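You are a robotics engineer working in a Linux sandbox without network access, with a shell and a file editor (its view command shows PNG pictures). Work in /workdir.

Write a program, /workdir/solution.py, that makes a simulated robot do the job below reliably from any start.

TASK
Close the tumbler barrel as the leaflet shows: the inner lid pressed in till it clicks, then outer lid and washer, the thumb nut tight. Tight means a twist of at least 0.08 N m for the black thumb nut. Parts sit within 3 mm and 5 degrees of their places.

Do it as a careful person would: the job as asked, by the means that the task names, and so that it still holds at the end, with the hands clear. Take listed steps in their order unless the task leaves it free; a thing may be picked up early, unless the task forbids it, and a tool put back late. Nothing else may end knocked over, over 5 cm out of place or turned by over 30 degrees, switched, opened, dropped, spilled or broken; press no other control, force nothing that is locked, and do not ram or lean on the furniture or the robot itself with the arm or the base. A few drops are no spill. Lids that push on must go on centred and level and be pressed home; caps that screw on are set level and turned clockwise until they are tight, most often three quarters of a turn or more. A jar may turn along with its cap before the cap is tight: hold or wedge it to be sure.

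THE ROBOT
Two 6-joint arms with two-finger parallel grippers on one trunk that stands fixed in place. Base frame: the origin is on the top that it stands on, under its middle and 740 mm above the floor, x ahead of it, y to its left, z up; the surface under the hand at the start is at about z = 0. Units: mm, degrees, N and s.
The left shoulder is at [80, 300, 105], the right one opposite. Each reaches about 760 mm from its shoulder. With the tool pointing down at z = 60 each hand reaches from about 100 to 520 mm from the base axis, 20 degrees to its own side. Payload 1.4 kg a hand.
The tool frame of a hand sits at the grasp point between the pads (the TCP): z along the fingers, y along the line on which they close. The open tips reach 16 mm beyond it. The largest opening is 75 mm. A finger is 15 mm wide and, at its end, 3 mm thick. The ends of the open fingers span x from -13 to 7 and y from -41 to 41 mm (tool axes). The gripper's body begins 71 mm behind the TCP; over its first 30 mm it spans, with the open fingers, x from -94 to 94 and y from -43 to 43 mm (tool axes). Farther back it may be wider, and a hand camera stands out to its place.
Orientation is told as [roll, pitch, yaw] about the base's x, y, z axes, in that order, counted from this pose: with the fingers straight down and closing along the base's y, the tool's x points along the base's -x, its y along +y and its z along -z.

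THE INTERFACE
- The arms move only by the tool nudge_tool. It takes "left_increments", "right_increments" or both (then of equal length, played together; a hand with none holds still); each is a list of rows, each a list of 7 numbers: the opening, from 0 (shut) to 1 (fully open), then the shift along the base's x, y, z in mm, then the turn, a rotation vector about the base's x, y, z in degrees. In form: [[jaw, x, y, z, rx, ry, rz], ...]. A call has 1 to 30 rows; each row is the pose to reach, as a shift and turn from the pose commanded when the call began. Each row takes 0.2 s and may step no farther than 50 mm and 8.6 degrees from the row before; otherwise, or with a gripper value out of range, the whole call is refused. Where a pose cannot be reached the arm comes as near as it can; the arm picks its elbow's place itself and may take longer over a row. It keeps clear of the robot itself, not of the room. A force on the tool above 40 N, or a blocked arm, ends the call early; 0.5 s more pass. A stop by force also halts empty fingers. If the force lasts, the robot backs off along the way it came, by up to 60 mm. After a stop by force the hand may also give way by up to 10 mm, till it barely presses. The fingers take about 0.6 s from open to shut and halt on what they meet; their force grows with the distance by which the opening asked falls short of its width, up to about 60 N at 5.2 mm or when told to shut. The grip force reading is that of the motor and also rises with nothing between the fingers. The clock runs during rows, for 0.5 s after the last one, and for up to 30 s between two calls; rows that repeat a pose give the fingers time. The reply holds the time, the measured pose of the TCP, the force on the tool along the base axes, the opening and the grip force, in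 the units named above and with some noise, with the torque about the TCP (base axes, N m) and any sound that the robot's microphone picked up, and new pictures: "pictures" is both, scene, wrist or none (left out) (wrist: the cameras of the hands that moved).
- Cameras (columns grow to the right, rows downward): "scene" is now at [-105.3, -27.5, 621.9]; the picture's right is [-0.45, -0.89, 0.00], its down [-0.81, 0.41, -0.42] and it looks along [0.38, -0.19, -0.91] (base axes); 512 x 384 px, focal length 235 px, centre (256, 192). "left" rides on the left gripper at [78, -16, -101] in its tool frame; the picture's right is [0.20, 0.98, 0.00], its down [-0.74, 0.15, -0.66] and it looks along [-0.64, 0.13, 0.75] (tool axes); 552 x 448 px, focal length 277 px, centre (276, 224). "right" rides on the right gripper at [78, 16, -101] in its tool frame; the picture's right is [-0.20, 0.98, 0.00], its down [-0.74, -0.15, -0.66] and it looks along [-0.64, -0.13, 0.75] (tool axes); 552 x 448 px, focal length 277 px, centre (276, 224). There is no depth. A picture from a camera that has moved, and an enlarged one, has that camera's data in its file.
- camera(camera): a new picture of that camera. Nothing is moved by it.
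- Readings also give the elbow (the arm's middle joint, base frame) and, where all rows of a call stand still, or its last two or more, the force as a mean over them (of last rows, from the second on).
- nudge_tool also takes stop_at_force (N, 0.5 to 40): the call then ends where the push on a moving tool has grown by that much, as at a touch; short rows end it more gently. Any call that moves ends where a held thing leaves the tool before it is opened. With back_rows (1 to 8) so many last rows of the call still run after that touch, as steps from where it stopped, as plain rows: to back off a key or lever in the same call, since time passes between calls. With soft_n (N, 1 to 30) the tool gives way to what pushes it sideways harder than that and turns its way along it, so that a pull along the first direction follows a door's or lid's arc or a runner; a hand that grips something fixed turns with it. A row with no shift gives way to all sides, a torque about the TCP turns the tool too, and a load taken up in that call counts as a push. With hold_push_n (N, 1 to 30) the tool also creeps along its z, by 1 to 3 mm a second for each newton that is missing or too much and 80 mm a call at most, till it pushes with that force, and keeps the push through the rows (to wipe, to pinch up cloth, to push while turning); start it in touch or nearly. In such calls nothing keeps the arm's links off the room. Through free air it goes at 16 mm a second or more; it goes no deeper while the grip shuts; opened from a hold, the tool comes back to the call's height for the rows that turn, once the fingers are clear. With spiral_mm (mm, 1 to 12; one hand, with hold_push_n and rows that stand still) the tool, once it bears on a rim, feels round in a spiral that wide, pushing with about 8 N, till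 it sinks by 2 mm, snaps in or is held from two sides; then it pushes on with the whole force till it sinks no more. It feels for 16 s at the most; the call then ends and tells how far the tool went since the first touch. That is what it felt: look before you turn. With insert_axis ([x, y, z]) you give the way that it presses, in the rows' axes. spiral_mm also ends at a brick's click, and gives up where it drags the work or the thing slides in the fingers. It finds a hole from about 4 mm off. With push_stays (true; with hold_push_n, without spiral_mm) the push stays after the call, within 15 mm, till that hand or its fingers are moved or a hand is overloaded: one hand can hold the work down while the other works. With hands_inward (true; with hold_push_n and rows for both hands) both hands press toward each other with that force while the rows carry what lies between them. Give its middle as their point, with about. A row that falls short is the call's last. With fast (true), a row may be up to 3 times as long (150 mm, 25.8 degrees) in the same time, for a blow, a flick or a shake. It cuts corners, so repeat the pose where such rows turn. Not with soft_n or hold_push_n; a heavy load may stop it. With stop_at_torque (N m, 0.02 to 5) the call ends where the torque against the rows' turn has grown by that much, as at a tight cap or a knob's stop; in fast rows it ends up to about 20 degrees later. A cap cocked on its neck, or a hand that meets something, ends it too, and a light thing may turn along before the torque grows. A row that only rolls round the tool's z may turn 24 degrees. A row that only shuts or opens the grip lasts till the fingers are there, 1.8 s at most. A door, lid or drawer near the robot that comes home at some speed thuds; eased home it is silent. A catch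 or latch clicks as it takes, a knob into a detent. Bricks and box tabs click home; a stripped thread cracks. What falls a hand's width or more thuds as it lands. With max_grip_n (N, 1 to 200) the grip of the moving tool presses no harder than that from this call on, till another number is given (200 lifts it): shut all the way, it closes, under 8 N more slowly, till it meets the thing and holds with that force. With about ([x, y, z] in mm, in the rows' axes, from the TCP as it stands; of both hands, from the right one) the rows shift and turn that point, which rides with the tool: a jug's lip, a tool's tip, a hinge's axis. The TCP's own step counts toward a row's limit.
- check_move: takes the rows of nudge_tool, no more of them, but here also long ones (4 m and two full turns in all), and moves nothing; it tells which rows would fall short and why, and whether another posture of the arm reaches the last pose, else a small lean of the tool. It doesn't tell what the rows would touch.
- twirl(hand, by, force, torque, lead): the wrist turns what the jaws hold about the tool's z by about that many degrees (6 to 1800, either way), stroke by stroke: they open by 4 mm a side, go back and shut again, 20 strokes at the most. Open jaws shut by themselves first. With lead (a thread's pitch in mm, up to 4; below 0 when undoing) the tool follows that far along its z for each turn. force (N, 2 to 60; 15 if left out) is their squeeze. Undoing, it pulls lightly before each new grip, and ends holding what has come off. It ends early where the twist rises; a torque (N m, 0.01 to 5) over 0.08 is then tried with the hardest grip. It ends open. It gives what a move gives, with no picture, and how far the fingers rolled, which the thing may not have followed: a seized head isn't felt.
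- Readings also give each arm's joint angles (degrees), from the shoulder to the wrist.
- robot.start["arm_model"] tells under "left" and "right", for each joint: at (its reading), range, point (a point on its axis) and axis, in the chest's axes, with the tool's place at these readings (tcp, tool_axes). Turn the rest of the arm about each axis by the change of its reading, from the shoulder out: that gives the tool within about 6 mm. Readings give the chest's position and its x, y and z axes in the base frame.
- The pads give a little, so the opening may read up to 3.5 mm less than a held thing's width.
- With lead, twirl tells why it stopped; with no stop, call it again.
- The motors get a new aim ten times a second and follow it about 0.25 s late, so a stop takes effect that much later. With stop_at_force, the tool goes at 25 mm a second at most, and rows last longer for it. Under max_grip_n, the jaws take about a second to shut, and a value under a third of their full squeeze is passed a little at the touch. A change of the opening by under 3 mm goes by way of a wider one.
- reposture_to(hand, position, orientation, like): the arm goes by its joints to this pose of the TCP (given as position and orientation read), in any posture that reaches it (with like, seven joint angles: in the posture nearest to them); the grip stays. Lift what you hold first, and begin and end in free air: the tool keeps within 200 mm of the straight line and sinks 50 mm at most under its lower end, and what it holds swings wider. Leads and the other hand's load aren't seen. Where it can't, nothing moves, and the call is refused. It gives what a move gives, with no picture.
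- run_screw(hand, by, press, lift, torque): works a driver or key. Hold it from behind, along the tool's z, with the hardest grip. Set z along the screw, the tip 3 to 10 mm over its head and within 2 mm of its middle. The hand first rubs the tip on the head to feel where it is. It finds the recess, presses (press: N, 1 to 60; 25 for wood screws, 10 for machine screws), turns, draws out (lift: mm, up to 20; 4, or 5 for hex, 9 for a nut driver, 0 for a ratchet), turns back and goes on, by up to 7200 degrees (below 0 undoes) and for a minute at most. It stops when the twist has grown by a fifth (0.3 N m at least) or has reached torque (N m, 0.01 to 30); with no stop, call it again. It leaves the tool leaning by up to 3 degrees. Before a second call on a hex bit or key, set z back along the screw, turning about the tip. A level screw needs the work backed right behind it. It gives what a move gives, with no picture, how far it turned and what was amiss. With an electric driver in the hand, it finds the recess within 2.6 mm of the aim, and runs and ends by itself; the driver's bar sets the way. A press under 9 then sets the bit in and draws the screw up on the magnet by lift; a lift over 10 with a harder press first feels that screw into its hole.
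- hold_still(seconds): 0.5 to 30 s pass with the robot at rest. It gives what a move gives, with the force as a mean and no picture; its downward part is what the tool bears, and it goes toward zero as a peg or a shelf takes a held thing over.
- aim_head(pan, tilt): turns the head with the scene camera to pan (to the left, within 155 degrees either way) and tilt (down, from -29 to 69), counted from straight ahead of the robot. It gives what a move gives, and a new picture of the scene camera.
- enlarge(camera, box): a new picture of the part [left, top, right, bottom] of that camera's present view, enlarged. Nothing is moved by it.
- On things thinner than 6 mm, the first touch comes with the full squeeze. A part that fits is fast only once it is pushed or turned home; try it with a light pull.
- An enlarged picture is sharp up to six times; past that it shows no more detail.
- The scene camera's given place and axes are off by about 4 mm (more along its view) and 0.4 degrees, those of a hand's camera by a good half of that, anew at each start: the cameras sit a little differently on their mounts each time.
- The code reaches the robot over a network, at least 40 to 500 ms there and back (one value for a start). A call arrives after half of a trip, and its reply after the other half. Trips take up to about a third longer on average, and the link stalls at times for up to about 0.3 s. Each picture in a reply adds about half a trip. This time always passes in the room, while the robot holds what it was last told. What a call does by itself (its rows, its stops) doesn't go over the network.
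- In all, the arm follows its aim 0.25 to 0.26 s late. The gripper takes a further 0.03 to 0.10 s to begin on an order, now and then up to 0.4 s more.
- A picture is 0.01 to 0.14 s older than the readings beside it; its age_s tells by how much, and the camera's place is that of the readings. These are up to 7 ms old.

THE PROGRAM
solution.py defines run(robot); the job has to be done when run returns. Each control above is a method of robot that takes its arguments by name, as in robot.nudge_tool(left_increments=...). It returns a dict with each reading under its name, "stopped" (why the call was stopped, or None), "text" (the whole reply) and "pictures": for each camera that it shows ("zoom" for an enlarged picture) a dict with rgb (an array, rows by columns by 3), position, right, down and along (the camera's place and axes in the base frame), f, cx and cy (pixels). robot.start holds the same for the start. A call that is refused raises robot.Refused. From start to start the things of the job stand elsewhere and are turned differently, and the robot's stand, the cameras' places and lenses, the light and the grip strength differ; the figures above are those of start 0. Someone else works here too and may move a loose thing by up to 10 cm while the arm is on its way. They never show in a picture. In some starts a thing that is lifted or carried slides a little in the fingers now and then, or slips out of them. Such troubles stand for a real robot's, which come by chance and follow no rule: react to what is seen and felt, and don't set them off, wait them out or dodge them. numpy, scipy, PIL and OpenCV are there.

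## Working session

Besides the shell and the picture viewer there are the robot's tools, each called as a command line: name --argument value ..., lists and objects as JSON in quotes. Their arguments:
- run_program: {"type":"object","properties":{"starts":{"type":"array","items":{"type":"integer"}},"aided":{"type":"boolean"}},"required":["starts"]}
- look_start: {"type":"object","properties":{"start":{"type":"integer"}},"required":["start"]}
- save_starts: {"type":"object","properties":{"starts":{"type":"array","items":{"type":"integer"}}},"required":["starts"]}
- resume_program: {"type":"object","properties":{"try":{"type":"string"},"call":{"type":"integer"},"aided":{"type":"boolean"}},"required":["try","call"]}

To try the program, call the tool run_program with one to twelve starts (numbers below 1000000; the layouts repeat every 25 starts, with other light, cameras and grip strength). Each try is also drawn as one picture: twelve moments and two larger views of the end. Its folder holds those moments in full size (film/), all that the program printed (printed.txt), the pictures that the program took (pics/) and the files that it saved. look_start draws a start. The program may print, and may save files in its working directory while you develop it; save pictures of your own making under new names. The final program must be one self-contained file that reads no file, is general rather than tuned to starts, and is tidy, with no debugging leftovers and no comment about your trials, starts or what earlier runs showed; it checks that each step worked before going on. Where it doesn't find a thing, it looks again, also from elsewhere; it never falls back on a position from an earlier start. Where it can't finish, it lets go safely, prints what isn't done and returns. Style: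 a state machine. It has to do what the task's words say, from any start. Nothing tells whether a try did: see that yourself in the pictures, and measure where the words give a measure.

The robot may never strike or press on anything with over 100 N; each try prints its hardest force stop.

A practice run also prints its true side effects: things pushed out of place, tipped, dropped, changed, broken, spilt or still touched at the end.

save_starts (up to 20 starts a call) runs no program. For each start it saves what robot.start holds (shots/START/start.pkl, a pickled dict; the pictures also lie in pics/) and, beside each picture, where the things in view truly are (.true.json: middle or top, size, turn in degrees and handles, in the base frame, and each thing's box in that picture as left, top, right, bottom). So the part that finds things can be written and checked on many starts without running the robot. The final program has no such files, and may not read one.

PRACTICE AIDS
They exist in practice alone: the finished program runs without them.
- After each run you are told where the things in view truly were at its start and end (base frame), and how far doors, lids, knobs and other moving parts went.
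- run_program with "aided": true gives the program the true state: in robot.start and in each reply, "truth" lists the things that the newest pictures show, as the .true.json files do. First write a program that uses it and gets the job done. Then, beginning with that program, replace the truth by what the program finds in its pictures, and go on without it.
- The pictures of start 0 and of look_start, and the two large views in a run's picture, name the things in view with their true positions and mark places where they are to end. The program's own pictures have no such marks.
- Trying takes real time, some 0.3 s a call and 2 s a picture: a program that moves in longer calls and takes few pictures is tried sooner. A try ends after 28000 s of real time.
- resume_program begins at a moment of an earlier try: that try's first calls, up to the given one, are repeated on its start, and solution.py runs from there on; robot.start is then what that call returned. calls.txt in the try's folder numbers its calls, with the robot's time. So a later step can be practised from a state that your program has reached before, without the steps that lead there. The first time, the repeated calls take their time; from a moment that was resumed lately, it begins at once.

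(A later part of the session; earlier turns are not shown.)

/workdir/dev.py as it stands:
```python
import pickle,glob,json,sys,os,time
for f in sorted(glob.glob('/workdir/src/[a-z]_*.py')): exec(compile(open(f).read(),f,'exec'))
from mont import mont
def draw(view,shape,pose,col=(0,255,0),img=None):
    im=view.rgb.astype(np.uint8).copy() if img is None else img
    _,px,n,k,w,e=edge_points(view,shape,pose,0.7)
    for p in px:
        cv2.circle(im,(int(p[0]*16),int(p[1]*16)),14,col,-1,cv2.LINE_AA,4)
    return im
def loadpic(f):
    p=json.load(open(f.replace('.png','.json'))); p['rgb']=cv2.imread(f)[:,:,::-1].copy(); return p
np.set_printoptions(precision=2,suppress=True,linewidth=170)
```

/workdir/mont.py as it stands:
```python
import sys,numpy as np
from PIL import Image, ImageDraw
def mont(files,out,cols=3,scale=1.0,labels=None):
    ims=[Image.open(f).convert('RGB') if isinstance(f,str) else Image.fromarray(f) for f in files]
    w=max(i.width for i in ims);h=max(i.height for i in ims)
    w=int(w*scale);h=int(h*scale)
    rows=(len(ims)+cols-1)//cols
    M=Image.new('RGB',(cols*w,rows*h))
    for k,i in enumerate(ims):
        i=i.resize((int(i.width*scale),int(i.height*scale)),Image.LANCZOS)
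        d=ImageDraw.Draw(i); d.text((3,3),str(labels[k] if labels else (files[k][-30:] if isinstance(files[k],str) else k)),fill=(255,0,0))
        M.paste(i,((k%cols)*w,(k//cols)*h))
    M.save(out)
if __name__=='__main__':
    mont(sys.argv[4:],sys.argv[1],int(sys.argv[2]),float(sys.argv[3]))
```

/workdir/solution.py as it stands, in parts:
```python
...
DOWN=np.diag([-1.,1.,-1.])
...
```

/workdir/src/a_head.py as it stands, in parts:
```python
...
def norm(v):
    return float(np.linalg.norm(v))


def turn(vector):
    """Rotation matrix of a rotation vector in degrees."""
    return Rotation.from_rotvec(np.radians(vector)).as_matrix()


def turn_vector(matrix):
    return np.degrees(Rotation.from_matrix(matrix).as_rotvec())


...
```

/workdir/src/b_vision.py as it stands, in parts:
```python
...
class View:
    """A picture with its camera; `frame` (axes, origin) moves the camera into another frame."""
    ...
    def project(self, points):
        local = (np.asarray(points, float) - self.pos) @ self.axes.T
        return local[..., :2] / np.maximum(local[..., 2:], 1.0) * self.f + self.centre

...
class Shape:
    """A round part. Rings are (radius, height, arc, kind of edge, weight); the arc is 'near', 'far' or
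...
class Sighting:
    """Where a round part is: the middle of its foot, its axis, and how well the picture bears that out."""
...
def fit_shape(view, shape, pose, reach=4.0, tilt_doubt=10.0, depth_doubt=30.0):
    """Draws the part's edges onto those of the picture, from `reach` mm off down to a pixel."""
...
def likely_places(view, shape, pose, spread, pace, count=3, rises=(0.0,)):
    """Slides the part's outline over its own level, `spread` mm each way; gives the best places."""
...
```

View /workdir/v/a.png

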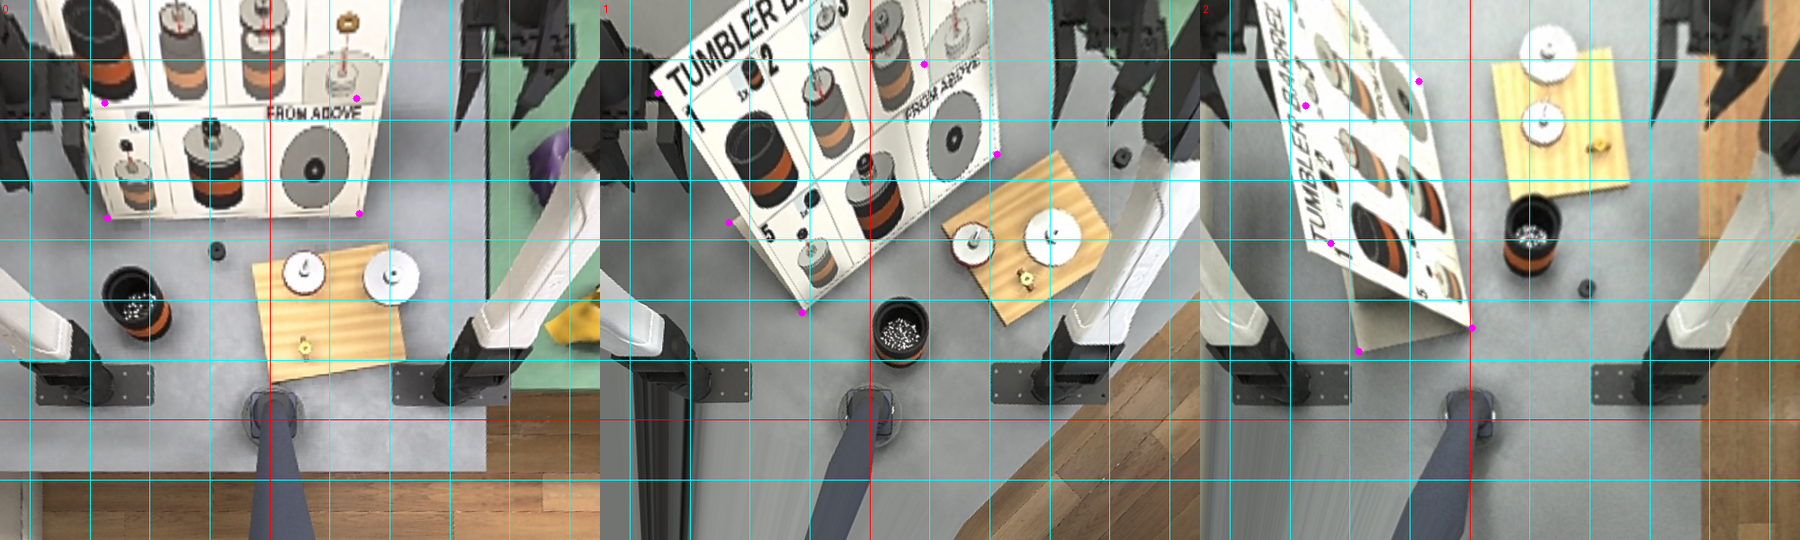

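```bash
cd /workdir; cat > src/c_shapes.py <<'E'

BARREL = Shape("barrel", 42, 80,
               rings=[(42, 78.9, "far", "dark", 1), (42, 2.1, "near", "dark", 0.4),
                      (42.2, 25.5, "near", "orange", 1), (42.2, 49.5, "near", "to orange", 1),
                      (32, 68, "far", "dark", 0.5), (37, 78.4, "far", "dark", 0.3)],
               sides=[(42, 54, 78, "dark", 1)])
INNER = Shape("inner lid", 36.5, 44,
              rings=[(33, 6, "all", "to red", 1), (36.3, 4.8, "far", "red", 0.7), (36.2, 0.6, "near", "red", 0.4),
                     (9, 6, "near", "dark", 0.6), (9, 16.8, "near", "bright", 0.6)],
              solids=[(9, 6, 17), (3.7, 17, 44)])
OUTER = Shape("outer lid", 45.5, 19,
              rings=[(45.3, 8.4, "far", "any", 1), (45.3, 8.4, "near", "bright", 1), (13.7, 19, "far", "any", 0.4),
                     (13.6, 19, "near", "bright", 0.5), (3.6, 18.8, "all", "dark", 0.7)])
WASHER = Shape("washer", 10, 2,
               rings=[(9.5, 1.8, "far", "any", 1), (9.7, 1.2, "near", "any", 1), (3.35, 1.3, "all", "any", 1)])
NUT = Shape("thumb nut", 14, 14,
            rings=[(13.6, 13.5, "far", "dark", 1), (13.4, 4.5, "near", "dark", 1), (3.15, 14, "all", "dark", 1)],
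            sides=[(13.6, 5, 13, "dark", 0.5)])
E
cat > src/d_kin.py <<'E'

# ---------------------------------------------------------------- arm geometry

ARM_AXIS = {"left": np.array([60.0, 300.0, 0.0]), "right": np.array([60.0, -300.0, 0.0])}
SHOULDER = np.array([20.0, 0.0, 105.0])
UPPER_ARM, FOREARM, FOREARM_BEND, WRIST_LINK = 264.0, 252.25, 103.76, 74.0
WRIST_TO_TCP = np.array([44.0, 0.0, 166.3])
# Joints: bearing of the arm's plane, shoulder, elbow, wrist pitch, sideways lean, roll.
JOINT_LOW = np.array([-140.0, -60.0, 8.0, -85.0, -85.0, -116.0])
JOINT_HIGH = np.array([140.0, 112.0, 170.0, 87.0, 85.0, 116.0])


def spin(axis, degrees):
    """Rotation matrices about base axis 0, 1 or 2."""
    a = np.radians(np.asarray(degrees, float))
    i, j = (axis + 1) % 3, (axis + 2) % 3
    m = np.zeros(a.shape + (3, 3))
    m[..., axis, axis] = 1
    m[..., i, i] = m[..., j, j] = np.cos(a)
    m[..., j, i], m[..., i, j] = np.sin(a), -np.sin(a)
    return m


def forward(side, joints):
    """Tool axes, TCP, and the shoulder, elbow and wrist points, for one or many sets of joints."""
    q = np.moveaxis(np.asarray(joints, float), -1, 0)
    plane = spin(2, q[0])
    shoulder = ARM_AXIS[side] + plane @ SHOULDER
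    elbow = shoulder + (plane @ spin(1, q[1]))[..., 2] * UPPER_ARM
    wrist = elbow + (plane @ spin(1, q[1] + q[2] - FOREARM_BEND))[..., 0] * FOREARM
    link = plane @ spin(1, q[1] + q[2] + q[3] - 180)
    axes = link @ spin(0, q[4]) @ spin(2, q[5]) @ DOWN
    return axes, wrist - link[..., 2] * WRIST_LINK + axes @ WRIST_TO_TCP, (shoulder, elbow, wrist)


def inverse(side, axes, tcp):
    """Joints for one or many tool poses; NaN where the arm is too short."""
    centre = tcp - axes @ WRIST_TO_TCP - ARM_AXIS[side]
    bearing = np.degrees(np.arctan2(centre[..., 1], centre[..., 0]))
    m = spin(2, -bearing) @ axes @ DOWN
    pitch = np.arctan2(m[..., 0, 2], m[..., 2, 2])
    lean = -np.degrees(np.arcsin(np.clip(m[..., 1, 2], -1, 1)))
    roll = np.degrees(np.arctan2(m[..., 1, 0], m[..., 1, 1]))
    out = np.hypot(centre[..., 0], centre[..., 1]) + WRIST_LINK * np.sin(pitch) - SHOULDER[0]
    up = centre[..., 2] + WRIST_LINK * np.cos(pitch) - SHOULDER[2]
    span = np.hypot(out, up)
    with np.errstate(invalid="ignore", divide="ignore"):
        shoulder = np.arctan2(out, up) - np.arccos((UPPER_ARM ** 2 + span ** 2 - FOREARM ** 2) / (2 * UPPER_ARM * span))
    rise = np.degrees(np.arctan2(up - UPPER_ARM * np.cos(shoulder), out - UPPER_ARM * np.sin(shoulder)))
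    shoulder, arm = np.degrees(shoulder), FOREARM_BEND - rise
    return np.stack([bearing, shoulder, arm - shoulder, np.degrees(pitch) + 180 - arm, lean, roll], -1)


def joint_room(joints):
    """Degrees to the nearest joint limit; negative beyond it or out of reach."""
    return np.nan_to_num(np.minimum(joints - JOINT_LOW, JOINT_HIGH - joints).min(-1), nan=-99.0)


def hand_balls(side, opening):
    """Balls (x, y, z, radius) in the tool frame that cover the hand and its camera."""
    y, eye = opening / 2, 16 if side == "right" else -16
    finger = [(0, y + 2, 11, 5), (-2, y + 6, -6, 10), (-6, y + 12, -28, 16), (-10, y + 17, -52, 22),
              (-45, y + 17, -62, 22), (-70, y + 17, -66, 20), (-20, 25, -85, 25), (-68, 25, -85, 26)]
    body = [(-44, 0, -120, 36), (-44, 0, -165, 45), (-44, 0, -205, 45), (-80, 0, -110, 20),
            (15, eye / 2, -125, 12), (45, eye, -115, 12), (82, eye, -104, 21)]
    return np.array(finger + [(x, -y, z, r) for x, y, z, r in finger] + body, float)

E
cat > src/exp_move.py <<'E'
import pickle
def rmat(o): return Rotation.from_euler('xyz',o,degrees=True).as_matrix()@DOWN
LOG=[]
def log(tag,r):
    LOG.append((tag,r)); return r
def dump():
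    pickle.dump(LOG,open('log.pkl','wb'))
def truth(r):
    return {o['name']:o for o in r['truth']}
def clearance(side,q,T):
    R,p,(s,e,w)=forward(side,q); B=hand_balls(side,75)
    P=p[:,None]+np.einsum('nij,kj->nki',R,B[:,:3]); P=np.concatenate([P,w[:,None],(w+e)[:,None]/2],1); r=np.r_[B[:,3],45,40]
    L=T['tumbler barrel leaflet']; l=(P-np.array(L['centre'])*[1,1,0])@turn([0,0,L['yaw']])
    d=np.max([abs(l[...,0])-210,-(l[...,1]+96.5)*.866+l[...,2]*.5,l[...,1]-100,l[...,2]-265],0)
    d=np.minimum(d,P[...,2]-50)
    b=np.array(T['tumbler barrel']['centre']); d=np.minimum(d,np.maximum(np.linalg.norm(P[...,:2]-b[:2],axis=-1)-42,P[...,2]-75))
    d=np.minimum(d,np.linalg.norm(P[...,:2],axis=-1)-30)
    d=np.minimum(d,np.linalg.norm(P[...,:2]-ARM_AXIS[side][:2],axis=-1)-40)
    return (d-r).min(1)
class A:
    def __init__(s,robot,h):
        s.r=robot;s.h=h;s.last=robot.start;s.jaw=1.0
    @property
    def p(s): return np.array(s.last[s.h+'_position'])
    @property
    def R(s): return rmat(s.last[s.h+'_orientation'])
    @property
    def q(s): return inverse(s.h,s.R,s.p)
    def rows(s,rows,**k):
        s.last=s.r.nudge_tool(**{s.h+'_increments':[[float(x) for x in r] for r in rows]},**k); return s.last
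    def goq(s,q):
        for n in range(2,31):
            R,p,_=forward(s.h,np.linspace(s.q,q,n+1))
            if np.linalg.norm(np.diff(p,axis=0),axis=1).max()<35 and max(norm(turn_vector(a@b.T)) for a,b in zip(R[1:],R[:-1]))<8: break
        return s.rows([[s.jaw,*(p[i]-p[0]),*turn_vector(R[i]@R[0].T)] for i in range(1,n+1)])
E
cat > exp.py <<'E'
def run(robot):
    T=truth(robot.start); rng=np.random.default_rng(1)
    names=['tumbler barrel','inner lid','outer lid']
    a=A(robot,'right'); n=0
    log('start',robot.start)
    for k in range(20000):
        c=np.array(T[names[n%3]]['centre'])
        big=rng.random()<0.35
        R=turn(np.r_[rng.normal(0,16 if big else 3,2),0])@turn([0,0,rng.uniform(-150,180)])@DOWN
        p=c+np.r_[rng.normal(0,35,2),rng.uniform(50,130)]
        q=inverse('right',R,p)
        if joint_room(q)<3 or abs(q-a.q).max()>130: continue
        if clearance('right',np.linspace(a.q,q,20)[2:],T).min()<32: continue
        l=R.T@(c-p)-[78,16,-101]; l=np.array([[-.203,.979,0],[-.739,-.153,-.657],[-.643,-.133,.754]])@l; uv=l[:2]/l[2]
        if abs(uv[0])>.55 or not -.5<uv[1]<-.15: continue
        r=a.goq(q); r2=log('v',robot.camera(camera='right'))
        LOG[-1][1].update({k:v for k,v in r.items() if k not in r2})
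        print(n,np.round(q),np.round(a.q-q,1),r['stopped'])
        n+=1
        if n==45: break
    dump()
E
cat > mk.sh <<'E'
#!/bin/bash
cd /workdir; cat src/[a-d]_*.py src/exp_move.py exp.py > solution.py
E
chmod +x mk.sh; ./mk.sh
```

```text
(no output)
```

run_program --starts '[3,28,7]' --aided true

```text
start 3: the program ran to its end; ended at 125 s after 90 calls; force stops 0; side effects: none; picture: runs/006_start3/film.png
truly, at the start (base frame, mm): tumbler barrel middle [126.0, -47.0, 40.0], turned -113.0 degrees; outer lid middle [297.0, -297.0, 19.0], turned -64.0 degrees; brass washer middle [227.0, -254.0, 18.0], turned 123.0 degrees; inner lid middle [284.0, -166.0, 31.0], turned 135.0 degrees; black thumb nut middle [432.0, -414.0, 7.0], turned -79.0 degrees; lid board middle [300.0, -266.0, 9.0], turned -57.0 degrees; tumbler barrel leaflet middle [386.0, 11.0, 133.0], turned -51.0 degrees; purple display cloth middle [769.0, -435.0, 16.0], its own corners [[742.0, -444.0, 1.0], [823.0, -519.0, 1.0], [773.0, -512.0, 3.0], [800.0, -359.0, 1.0]], 31% lying open; yellow dusting cloth middle [654.0, -635.0, 21.0], its own corners [[682.0, -577.0, 1.0], [717.0, -674.0, 1.0], [644.0, -680.0, 1.0], [579.0, -561.0, 1.0]], 22% lying open
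truly, at the end (base frame, mm): tumbler barrel middle [126.0, -47.0, 40.0], turned -113.0 degrees; outer lid middle [297.0, -297.0, 19.0], turned -64.0 degrees; brass washer middle [227.0, -254.0, 18.0], turned 123.0 degrees; inner lid middle [284.0, -166.0, 31.0], turned 135.0 degrees; black thumb nut middle [432.0, -414.0, 7.0], turned -79.0 degrees; lid board middle [300.0, -266.0, 9.0], turned -57.0 degrees; tumbler barrel leaflet middle [386.0, 11.0, 133.0], turned -51.0 degrees
 -0.4 -0.3 -0.5] None
10 [ 24.  -0. 100.  80.   6.   1.] [-0.3  0.1 -0.   0.1 -0.2  0.7] None
11 [  9.  -0. 106.  72.   0. -41.] [ 0.2 -0.6  0.2  0.   0.4  0. ] None
12 [ 63.  -1.  99.  76.  -0. -98.] [-0.2  0.2  0.1 -0.   0.  -0.3] None
13 [ 13.   7.  90.  83.   5. -83.] [ 0.1 -0.6  0.3 -0.4 -0.3  0.1] None
14 [  0.  -0. 102.  76.   1.  20.] [ 0.5  0.2 -0.2  0.4 -0.3 -0.5] None
15 [ 65.   7.  97.  77.   1. -15.] [-0.  -0.6  0.9 -0.4 -0.2 -0.2] None
16 [ 36.  -4. 108.  73.  11.  75.] [ 0.1 -0.  -0.2  0.2 -0.2 -0.1] None
17 [ -2.   9.  99.  69.   3. -42.] [ 0.4 -0.  -0.2  0.2 -0.3  0.1] None
18 [ 68.   4.  93.  82.  -1. -40.] [-0.2  0.2  0.5 -0.6 -0.1 -0.7] None
19 [ 25.   5. 101.  75.   0. -90.] [-0.1 -0.4 -0.3  0.5 -0.5  0.8] None
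20 [ -5.  -1. 106.  72.   2. -75.] [ 0.2  0.7 -0.4  0.2 -0.4 -0.3] None
21 [ 70.  -6. 109.  75.   0. -37.] [-0.8  0.6 -0.7  0.1  1.   0.1] None
22 [ 15.   6.  95.  82.  -1. -95.] [-0.1 -0.3  0.5 -0.1 -0.   1.1] None
23 [  1.   3.  97.  83. -10. -18.] [ 0.   0.8 -0.8  0.3  0.1 -0.7] None
24 [ 64.  12.  89.  83.  -2. -96.] [ 0.4 -0.5  0.6  0.1 -0.6 -0.1] None
25 [ 31.   4. 105.  67.  -1.  -6.] [ 0.3  0.7 -0.6  0.3 -0.4 -0.4] None
26 [ 10.   2. 103.  81.   1.  35.] [ 0.2  0.5 -0.1  0.2 -0.2 -0.2] None
27 [ 65.  -3. 100.  81.   2. -23.] [ 0.1 -0.1 -0.5  0.1  0.1 -0.1] None
28 [ 34.   5. 102.  74. -20. -20.] [ 0.3 -0.7  0.4  0.  -0.1 -0.1] None
29 [19. 10. 96. 82. -3. 38.] [ 0.  -0.   0.5 -0.8 -0.6 -0.2] None
30 [76. 11. 89. 84. -8. 57.] [-0.2  1.  -1.1  0.9  0.7 -0.3] None
31 [36. 16. 86. 82.  1. 67.] [-0.1 -0.7  0.5 -0.1 -0.4  0.7] None
32 [ 11.   3. 105.  74.   0.  95.] [ 0.6  0.5 -0.2  0.1 -0.3 -0.6] None
33 [68.  8. 89. 83.  2. 52.] [-0.2 -0.5  0.5 -0.3 -0.   0.3] None
34 [ 36.   4. 100.  80.   8.  29.] [ 0.2  0.1  0.1 -0.  -0.   0. ] None
35 [ -1.   3. 100.  78.   4. -50.] [ 0.5 -0.1  0.1  0.1 -0.1 -0.5] None
36 [72. -0. 99. 81. -0. 25.] [-0.8 -0.   0.2 -0.5  0.5  0.1] None
37 [25.  9. 88. 83. -0. 38.] [-0.1 -0.5  0.2 -0.  -0.4  0.6] None
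38 [ -8.  -1. 107.  76.   2. -81.] [-0.1 -0.1  0.3  0.1 -0.1  0.5] None
39 [71.  0. 95. 80. -1. 16.] [-0.7  1.  -0.7  0.4  0.6 -0.1] None
40 [ 31.  17.  81.  82.  -0. -49.] [ 0.2 -0.5  0.  -0.1 -0.4  0.2] None
41 [  4.  -2. 106.  73.  -5. -12.] [-0.   0.4 -0.3  0.5  0.3 -0.1] None
42 [ 58.   7.  98.  77.   2. -15.] [ 0.2 -0.7  0.6 -0.4 -0.8 -0.5] None
43 [ 33.   0. 104.  75.  -1. -56.] [-0.2  0.2  0.1 -0.2  0.8  0.5] None
44 [ -4.   3. 107.  68.   6.  22.] [-0.2 -0.4 -0.1 -0.2 -0.3 -0.3] None

start 28: the program ran to its end; ended at 142 s after 90 calls; force stops 0; side effects: none; picture: runs/006_start28/film.png
truly, at the start (base frame, mm): tumbler barrel middle [126.0, -47.0, 40.0], turned -113.0 degrees; outer lid middle [297.0, -297.0, 19.0], turned -64.0 degrees; inner lid middle [284.0, -166.0, 31.0], turned 135.0 degrees; black thumb nut middle [432.0, -414.0, 7.0], turned -79.0 degrees; lid board middle [300.0, -266.0, 9.0], turned -57.0 degrees; tumbler barrel leaflet middle [386.0, 11.0, 133.0], turned -51.0 degrees; purple display cloth middle [769.0, -435.0, 16.0], its own corners [[742.0, -444.0, 1.0], [823.0, -519.0, 1.0], [773.0, -512.0, 3.0], [800.0, -359.0, 1.0]], 31% lying open; yellow dusting cloth middle [654.0, -635.0, 21.0], its own corners [[682.0, -577.0, 1.0], [717.0, -674.0, 1.0], [644.0, -680.0, 1.0], [579.0, -561.0, 1.0]], 22% lying open
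truly, at the end (base frame, mm): tumbler barrel middle [126.0, -47.0, 40.0], turned -113.0 degrees; outer lid middle [297.0, -297.0, 19.0], turned -64.0 degrees; brass washer middle [227.0, -254.0, 18.0], turned 123.0 degrees; inner lid middle [284.0, -166.0, 31.0], turned 135.0 degrees; lid board middle [300.0, -266.0, 9.0], turned -57.0 degrees; tumbler barrel leaflet middle [386.0, 11.0, 133.0], turned -51.0 degrees
6  1.  -0.7 -0.  -0.5] None
10 [ 24.  -0. 100.  80.   6.   1.] [ 0.5 -0.4  0.1  0.7 -0.4 -0.1] None
11 [  9.  -0. 106.  72.   0. -41.] [ 0.4 -0.  -0.6 -0.2  0.4 -0.4] None
12 [ 63.  -1.  99.  76.  -0. -98.] [-0.1  0.3  1.  -0.7  0.2 -0.2] None
13 [ 13.   7.  90.  83.   5. -83.] [-0.1 -0.4 -0.3  0.3 -0.4 -0. ] None
14 [  0.  -0. 102.  76.   1.  20.] [ 0.1  0.4 -0.8  0.8  0.1 -0.1] None
15 [ 65.   7.  97.  77.   1. -15.] [-0.1 -0.5  0.9 -0.5 -0.3  0. ] None
16 [ 36.  -4. 108.  73.  11.  75.] [ 0.1  0.6 -1.   0.7 -0.3  0. ] None
17 [ -2.   9.  99.  69.   3. -42.] [ 0.3 -0.5  0.5  0.3 -0.2  0. ] None
18 [ 68.   4.  93.  82.  -1. -40.] [-0.2  0.1  0.4 -0.6 -0.1 -0.4] None
19 [ 25.   5. 101.  75.   0. -90.] [ 0.4 -0.4  0.4 -0.2 -0.5  0.2] None
20 [ -5.  -1. 106.  72.   2. -75.] [-0.4  0.5  0.   0.2 -0.1  0.2] None
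21 [ 70.  -6. 109.  75.   0. -37.] [-1.   0.4 -1.3  0.6  0.8  0.3] None
22 [ 15.   4. 105.  76.   4. -89.] [-0.1 -0.1  0.3  0.  -0.2  1.3] None
23 [-10.   7.  96.  79.  -1. -69.] [ 0.2  0.   0.4 -0.9  0.3 -0.7] None
24 [ 64.  12.  89.  83.  -2. -96.] [-0.2  0.4 -1.   0.9  0.3  0.1] None
25 [ 31.   4. 105.  67.  -1.  -6.] [ 0.   0.  -0.3  0.3 -0.3  0. ] None
26 [ 10.   2. 103.  81.   1.  35.] [ 0.   0.2  0.3 -0.3 -0.3  0.2] None
27 [ 65.  -3. 100.  81.   2. -23.] [ 0.  -0.  -0.1 -0.1 -0.1 -0.3] None
28 [ 34.   5. 102.  74. -20. -20.] [ 0.4 -1.   0.4  0.2  0.3 -0. ] None
29 [19. 10. 96. 82. -3. 38.] [-0.3 -0.1  0.3 -0.7 -0.4  0.1] None
30 [76. 11. 89. 84. -8. 57.] [-0.3  1.3 -1.6  0.9  0.6  0.1] None
31 [36. 16. 86. 82.  1. 67.] [-0.  -1.4  1.1 -0.1 -0.6 -0.1] None
32 [ 11.   3. 105.  74.   0.  95.] [ 0.4  1.2 -0.4 -0.  -0.4 -0.2] None
33 [68.  8. 89. 83.  2. 52.] [ 0.1 -0.8 -0.1 -0.2 -0.2 -0. ] None
34 [ 36.   4. 100.  80.   8.  29.] [-0.4  0.4  0.4 -0.1 -0.1  0.8] None
35 [ -1.   3. 100.  78.   4. -50.] [ 0.8 -0.4  0.9 -0.4 -0.2 -0.8] None
36 [72. -0. 99. 81. -0. 25.] [-0.8  0.2 -0.5 -0.1  0.7 -0. ] None
37 [25.  9. 88. 83. -0. 38.] [-0.1 -0.1  0.  -0.1 -0.2  0.9] None
38 [ -8.  -1. 107.  76.   2. -81.] [-0.7 -0.5  0.8 -0.3 -0.   0.6] None
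39 [71.  0. 95. 80. -1. 16.] [-0.5  0.5 -0.2  0.3  0.6  0.1] None
40 [ 31.  17.  81.  82.  -0. -49.] [ 0.5  0.6 -1.4  0.7 -0.8  0.1] None
41 [  4.  -2. 106.  73.  -5. -12.] [ 0.7  1.  -0.3  0.3  0.3 -1.1] None
42 [72.  5. 97. 83.  2. 39.] [-0.1 -1.5  0.9 -0.3 -0.1 -0.5] None
43 [ 22.   3. 103.  69.   4.  -4.] [-0.2 -0.4  0.2  0.2  0.3  1.1] None
44 [  3.   2. 105.  76.   1.   9.] [ 0.3  0.2 -0.  -0.1  0.4 -0.4] None

start 7: the program ran to its end; ended at 160 s after 90 calls; force stops 0; side effects: none; picture: runs/006_start7/film.png
truly, at the start (base frame, mm): tumbler barrel middle [94.0, -95.0, 40.0], turned 123.0 degrees; outer lid middle [403.0, -283.0, 19.0], turned 126.0 degrees; brass washer middle [238.0, -314.0, 18.0], turned 140.0 degrees; inner lid middle [318.0, -208.0, 31.0], turned 134.0 degrees; black thumb nut middle [232.0, -163.0, 7.0], turned 27.0 degrees; lid board middle [311.0, -304.0, 9.0], turned -40.0 degrees; tumbler barrel leaflet middle [368.0, 21.0, 133.0], turned -45.0 degrees; purple display cloth middle [769.0, -435.0, 16.0], its own corners [[742.0, -444.0, 1.0], [823.0, -519.0, 1.0], [773.0, -512.0, 3.0], [800.0, -359.0, 1.0]], 31% lying open; yellow dusting cloth middle [654.0, -635.0, 21.0], its own corners [[682.0, -577.0, 1.0], [717.0, -674.0, 1.0], [644.0, -680.0, 1.0], [579.0, -561.0, 1.0]], 22% lying open
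truly, at the end (base frame, mm): tumbler barrel middle [175.0, -92.0, 40.0], turned 120.0 degrees; outer lid middle [403.0, -283.0, 19.0], turned 126.0 degrees; brass washer middle [238.0, -314.0, 18.0], turned 140.0 degrees; inner lid middle [318.0, -208.0, 31.0], turned 134.0 degrees; black thumb nut middle [232.0, -163.0, 7.0], turned 27.0 degrees; lid board middle [311.0, -304.0, 9.0], turned -40.0 degrees; tumbler barrel leaflet middle [368.0, 21.0, 133.0], turned -45.0 degrees; purple display cloth middle [769.0, -435.0, 16.0], its own corners [[742.0, -444.0, 1.0], [823.0, -519.0, 1.0], [773.0, -512.0, 3.0], [800.0, -359.0, 1.0]], 31% lying open; yellow dusting cloth middle [654.0, -635.0, 21.0], its own corners [[682.0, -577.0, 1.0], [717.0, -674.0, 1.0], [644.0, -680.0, 1.0], [579.0, -561.0, 1.0]], 22% lying open
0.9] None
10 [22.  8. 96. 81. -3. 89.] [-0.  -0.5  0.4 -0.3  0.5  0.2] None
11 [-1. 26. 78. 74.  6. 19.] [-0.  -0.6  0.7  0.2  0.1  0.5] None
12 [ 61.   5. 101.  78.  24. -25.] [-1.1  0.8 -0.3 -0.1  0.   0.8] None
13 [ 11.  -5. 108.  76.   5. -77.] [ 0.1 -0.9  0.8 -0.1  0.4  0.2] None
14 [  4.   7.  97.  78.  -4. -80.] [ 0.1 -0.4  0.4 -0.3 -0.1  0.1] None
15 [ 55.  -5. 108.  81.  12. -53.] [-0.2  0.5 -0.3  0.3 -0.5 -0.5] None
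16 [ 12.  10.  98.  71.   3. -48.] [-0.1 -0.3  0.2  0.1  0.2  0.5] None
17 [ -4.  20.  81.  77.   2. -97.] [-0.2  0.   0.2 -0.3  0.2  0.5] None
18 [ 70.  -7. 111.  75.   3. -28.] [ 0.4  0.3 -0.6  0.4 -0.3 -1.1] None
19 [ 31.   7.  98.  79. -13.  62.] [-0.  -0.8  0.7 -0.4  0.6  0.2] None
20 [ -2.  14.  85.  74.   1. -52.] [-0.6  0.3 -0.4  0.3  0.5  1.1] None
21 [ 73.  -6. 104.  82.  -2.  13.] [-0.6  0.6 -0.5 -0.1  0.3 -0. ] None
22 [ 27.  -7. 104.  73.  -2.  49.] [-0.1 -0.4  0.1  0.6 -0.1  0.6] None
23 [ 7. 22. 84. 73. -1. 82.] [ 0.2 -0.1  0.4 -0.9  0.  -0.5] None
24 [ 72.   2. 102.  79.  -1.  15.] [ 0.   0.4 -0.2 -0.4  0.8  0.1] None
25 [21.  7. 97. 81. 10. 83.] [-0.7 -0.3 -0.3  0.3 -0.8  0.7] None
26 [ -2.  22.  85.  76.   0. -12.] [ 0.4 -1.   1.4 -0.9  0.3 -0.1] None
27 [ 61.   1. 101.  76.   1. -86.] [-0.5  0.4 -0.  -0.4  0.1  0.2] None
28 [ 13.   9.  96.  78.   3. -67.] [-0.1 -1.1  1.3 -0.4 -0.6  0. ] None
29 [-4. 31. 67. 82.  4. 17.] [ 0.3  1.4 -2.7  1.5 -0.6 -0.4] None
30 [ 62.  -2. 101.  81.   3.  11.] [-0.4  0.6 -0.3  0.3  0.6  0.4] None
31 [ 19.  14.  87.  79.  -2. -48.] [ 0.7 -0.4  0.2  0.4 -0.4 -0.1] None
32 [ 19.  22.  88.  79. -13.  68.] [-0.2  0.3 -0.2 -0.3  0.2 -0.3] None
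33 [ 68.  -7. 108.  84.   0. -58.] [-0.7 -0.   0.2 -0.2  0.1  0.6] None
34 [ 36.   8. 102.  73.  -4.  25.] [ 0.5 -0.5  0.4  0.5 -0.1 -0.3] None
35 [ -9.  17.  81.  82.   3. -49.] [ 0.4  0.3 -0.3 -0.3 -0.5  0. ] None
36 [ 71.  -5. 107.  75.   5.  43.] [-0.1  0.3 -0.3  0.3 -0.6 -0.7] None
37 [ 15.   2. 100.  78.   0. -50.] [ 0.2 -0.4  0.7 -0.5  0.2  0.7] None
38 [ 4.  7. 97. 71.  0. 77.] [-0.4 -0.2 -0.1  0.2  0.2 -0.2] None
39 [ 68.  -3. 107.  76.  -0. -46.] [ 0.2  0.5 -0.  -0.6  0.1  0. ] None
40 [ 10.  11.  90.  81.   1. -67.] [-0.6 -0.2 -0.5  0.8 -0.4  0.8] None
41 [  -4.   18.   86.   75.    1. -106.] [ 0.1  0.1  0.2 -0.   0.1 -0.2] None
42 [ 66.  -4. 104.  79.   3.   8.] [-0.6  0.8 -0.7 -0.1  0.1 -0.2] None
43 [ 23.  -4. 100.  82.  -3. -77.] [-0.1 -0.4  0.5 -0.1  0.7  1.2] None
44 [ -4.  25.  80.  72.  -1. -68.] [ 0.2 -0.3  0.3 -0.  -0.5 -0.6] None
```

```bash
cd /workdir; cat > t5.py <<'E'
exec(open('dev.py').read())
def rmat(o): return Rotation.from_euler('xyz',o,degrees=True).as_matrix()@DOWN
import multiprocessing as mp
MA=Rotation.from_matrix(np.array([[-.203,.9792,0],[-.7386,-.1531,-.6566],[-.6429,-.1332,.7543]])).as_matrix()
def work(run):
    L=pickle.load(open(f'runs/{run}/log.pkl','rb')); out=[];M=[]
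    for k,(tag,r) in enumerate(L[1:]):
        T={o['name']:o for o in r['truth']}
        v=View(r['pictures']['right']); R=rmat(r['right_orientation']); p=np.array(r['right_position'])
        M.append(np.r_[R.T@(v.pos-p),turn_vector(MA.T@v.axes@R)])
        for n,sh in [('tumbler barrel',BARREL),('inner lid',INNER),('outer lid',OUTER)]:
            if n not in T: continue
            c=np.r_[T[n]['centre'][:2],T[n]['foot_top_z'][0]]
            uv=v.project(c+UP*sh.height/2)
            if not(40<uv[0]<510 and 20<uv[1]<240): continue
            cs=likely_places(v,sh,Sighting(c),45,3,2,(-15,0,15))
            f=max([fit_shape(v,sh,x,reach=8) for x in cs],key=lambda s:s.support)
            if f.support>.6 and f.seen>.8:
                out.append(dict(k=k,n=n,c=c,foot=v.axes@(f.foot-v.pos),axis=v.axes@f.axis,cpos=v.pos,caxes=v.axes,q=inverse('right',R,p),ja=r['right_joint angles'],sup=f.support,err=f.foot-c))
    print(run,len(out),np.mean(M,0),np.std(M,0))
    pickle.dump(out,open(f'v/obs_{run}.pkl','wb'))
with mp.Pool(2) as P: P.map(work,['006_start3','006_start28','006_start7'])
E
python3 t5.py
cat > t6.py <<'E'
exec(open('dev.py').read())
from scipy.optimize import least_squares
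MA=Rotation.from_matrix(np.array([[-.203,.9792,0],[-.7386,-.1531,-.6566],[-.6429,-.1332,.7543]])).as_matrix(); MP=np.array([78,16,-101.])
H={'tumbler barrel':70,'inner lid':6,'outer lid':8}
for run in ['006_start3','006_start28','006_start7']:
    O=pickle.load(open(f'v/obs_{run}.pkl','rb'))
    R=np.array([o['caxes'].T@MA for o in O]); p=np.array([o['cpos'] for o in O])-R@MP
    q=inverse('right',R,p); h=np.array([H[o['n']] for o in O])[:,None]
    c=np.array([o['c'] for o in O])+UP*h; ax=np.array([o['axis'] for o in O]); ft=np.array([o['foot'] for o in O])+ax*h
    keys=sorted(set(map(tuple,c))); idx=np.array([keys.index(tuple(x)) for x in c])
    print(run,'raw err mean',np.mean([o['err'] for o in O],0),'std',np.std([o['err'] for o in O],0))
    qn=(q-[30,5,100,78,0,0])
    def model(parts):
        sizes={'off':6,'mount':6,'gain':6,'quad':6,'base':5,'obj':3*len(keys),'sag':3,'cub':6}
        def res(x,show=False):
            X={};i=0
            for n in sizes:
                if n in parts: X[n]=x[i:i+sizes[n]]; i+=sizes[n]
                else: X[n]=np.zeros(sizes[n])
            qq=q+X['off']+X['gain']*qn/57.3+X['quad']*(qn/57.3)**2+X['cub']*(qn/57.3)**3
            Rt,pt,_=forward('right',qq)
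            B=turn([*X['base'][:2],0]); Rt=B@Rt; pt=(pt-ARM_AXIS['right'])@B.T+ARM_AXIS['right']+X['base'][2:]
            Ct=turn(X['mount'][3:])@MA.T
            P=pt+np.einsum('nij,nj->ni',Rt,MP+X['mount'][:3]+ft@Ct.T); A=np.einsum('nij,nj->ni',Rt,ax@Ct.T)
            e=P-c-X['obj'].reshape(-1,3)[idx]; a=np.degrees(A[:,:2])
            if show: print(parts,'rms',np.sqrt((e**2).mean(0)),np.sqrt((a**2).mean(0)),'med',np.median(abs(e),0),np.median(abs(a),0)); return X,e,a
            return np.r_[e.ravel(),a.ravel()*1.5,X['off']/10,X['mount'][:3]/3,X['mount'][3:]/.3,X['gain']/10,X['quad']/10,X['cub']/10,X['obj']/.5,X['base']/[2,2,5,5,5]]
        s=least_squares(res,np.zeros(sum(sizes[n] for n in parts)),loss='soft_l1')
        X,e,a=res(s.x,True)
        return X,e,a
    for parts in [['off','mount','obj'],['off','mount','obj','gain'],['off','mount','obj','base'],['off','mount','obj','gain','quad'],['off','mount','obj','gain','quad','base','cub']]:
        X,e,a=model(parts)
        if len(parts) in(4,5): print('     ',{n:X[n].round(1).tolist() for n in parts if n!='obj'})
E
python3 t6.py
```

```text
006_start28 57 [  78.27   16.31 -100.06    0.     -0.03   -0.01] [0.32 0.39 0.26 0.08 0.08 0.08]
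006_start7 59 [  78.21   16.23 -100.06    0.04    0.04   -0.07] [0.38 0.3  0.28 0.09 0.09 0.07]
006_start3 62 [  78.31   16.15 -100.1    -0.02    0.03   -0.01] [0.31 0.32 0.24 0.08 0.07 0.08]
006_start3 raw err mean [ 1.71 14.39  5.58] std [ 9.69 13.78  4.71]
['off', 'mount', 'obj'] rms [1.04 0.97 0.76] [0.53 0.64] med [0.73 0.58 0.4 ] [0.28 0.43]
['off', 'mount', 'obj', 'gain'] rms [1.36 0.84 0.81] [0.51 0.69] med [0.86 0.4  0.46] [0.26 0.55]
      {'off': [-0.7, 2.7, -0.4, 2.7, -1.1, 2.0], 'mount': [-0.1, 2.1, -1.4, -0.3, -0.1, -0.0], 'gain': [-4.3, -4.4, -1.5, -0.6, 0.4, -0.3]}
['off', 'mount', 'obj', 'base'] rms [0.72 0.55 0.59] [0.44 0.6 ] med [0.43 0.36 0.5 ] [0.27 0.39]
      {'off': [0.3, -0.8, 1.7, 4.6, -0.6, 2.2], 'mount': [-0.4, 1.8, -3.2, -0.4, 0.0, -0.0], 'base': [-0.5, -0.7, 26.7, 3.1, -9.5]}
['off', 'mount', 'obj', 'gain', 'quad'] rms [1.32 0.82 0.8 ] [0.52 0.69] med [0.71 0.46 0.41] [0.25 0.55]
      {'off': [-0.7, 2.7, -0.4, 2.7, -1.1, 2.1], 'mount': [-0.0, 2.1, -1.3, -0.3, -0.1, -0.0], 'gain': [-4.2, -4.3, -1.4, -0.3, 0.6, -0.5], 'quad': [-0.1, 0.1, 0.7, 3.4, 1.8, -0.3]}
['off', 'mount', 'obj', 'gain', 'quad', 'base', 'cub'] rms [0.58 0.52 0.51] [0.43 0.58] med [0.26 0.37 0.32] [0.26 0.4 ]
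006_start28 raw err mean [-0.86 15.04  3.65] std [ 9.43 12.85  4.56]
['off', 'mount', 'obj'] rms [1.19 1.31 0.73] [0.73 0.92] med [0.88 0.84 0.45] [0.38 0.53]
['off', 'mount', 'obj', 'gain'] rms [1.53 1.07 0.84] [0.72 0.97] med [0.83 0.39 0.52] [0.37 0.53]
      {'off': [-0.9, 2.6, -0.7, 3.0, -1.0, 2.0], 'mount': [-2.8, -0.0, -1.9, -0.2, -0.1, -0.0], 'gain': [-4.4, -4.3, -1.6, -1.2, 0.1, -0.3]}
['off', 'mount', 'obj', 'base'] rms [0.9  0.9  0.71] [0.69 0.9 ] med [0.62 0.53 0.55] [0.36 0.4 ]
      {'off': [0.4, -0.7, 2.1, 4.2, -0.6, 2.0], 'mount': [-3.0, -0.4, -4.3, -0.3, -0.1, 0.0], 'base': [-0.3, -0.8, 27.8, 2.8, -7.3]}
['off', 'mount', 'obj', 'gain', 'quad'] rms [1.5  1.02 0.8 ] [0.73 0.95] med [0.8  0.45 0.52] [0.31 0.48]
      {'off': [-0.8, 2.6, -0.8, 3.1, -1.0, 2.3], 'mount': [-2.6, -0.0, -1.5, -0.2, -0.1, -0.0], 'gain': [-4.4, -4.1, -1.3, -0.4, 0.3, -0.7], 'quad': [-0.1, 0.2, 0.3, 7.1, 1.5, -0.6]}
['off', 'mount', 'obj', 'gain', 'quad', 'base', 'cub'] rms [0.76 0.87 0.61] [0.67 0.87] med [0.42 0.42 0.41] [0.34 0.41]
006_start7 raw err mean [6.82 9.98 0.96] std [ 5.77 12.73  4.04]
['off', 'mount', 'obj'] rms [2.27 0.94 0.89] [0.82 0.89] med [0.83 0.61 0.54] [0.31 0.52]
['off', 'mount', 'obj', 'gain'] rms [1.2  1.21 0.85] [0.87 0.93] med [0.39 0.39 0.48] [0.26 0.49]
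      {'off': [-2.1, 1.5, -1.1, 3.1, 1.1, -3.8], 'mount': [1.2, 2.4, -1.0, 0.1, 0.0, -0.0], 'gain': [-2.1, -2.5, -0.9, -1.5, -1.2, 0.0]}
['off', 'mount', 'obj', 'base'] rms [1.13 0.82 0.79] [0.64 1.01] med [0.57 0.45 0.58] [0.33 0.35]
      {'off': [0.2, 0.2, 0.9, 3.4, 1.0, -3.7], 'mount': [1.7, 2.5, -7.3, 0.1, -0.1, -0.0], 'base': [0.4, -1.0, 19.1, -5.6, -8.5]}
['off', 'mount', 'obj', 'gain', 'quad'] rms [1.19 1.18 0.83] [0.88 0.93] med [0.48 0.38 0.46] [0.26 0.5 ]
      {'off': [-2.1, 1.5, -1.1, 3.1, 1.1, -3.7], 'mount': [1.2, 2.4, -1.1, 0.1, 0.0, -0.0], 'gain': [-2.2, -2.5, -0.7, -1.4, -1.2, 0.0], 'quad': [-0.0, 0.3, 0.7, 2.2, -0.3, -0.1]}
['off', 'mount', 'obj', 'gain', 'quad', 'base', 'cub'] rms [1.01 0.73 0.66] [0.66 1.  ] med [0.3  0.31 0.49] [0.24 0.36]
```

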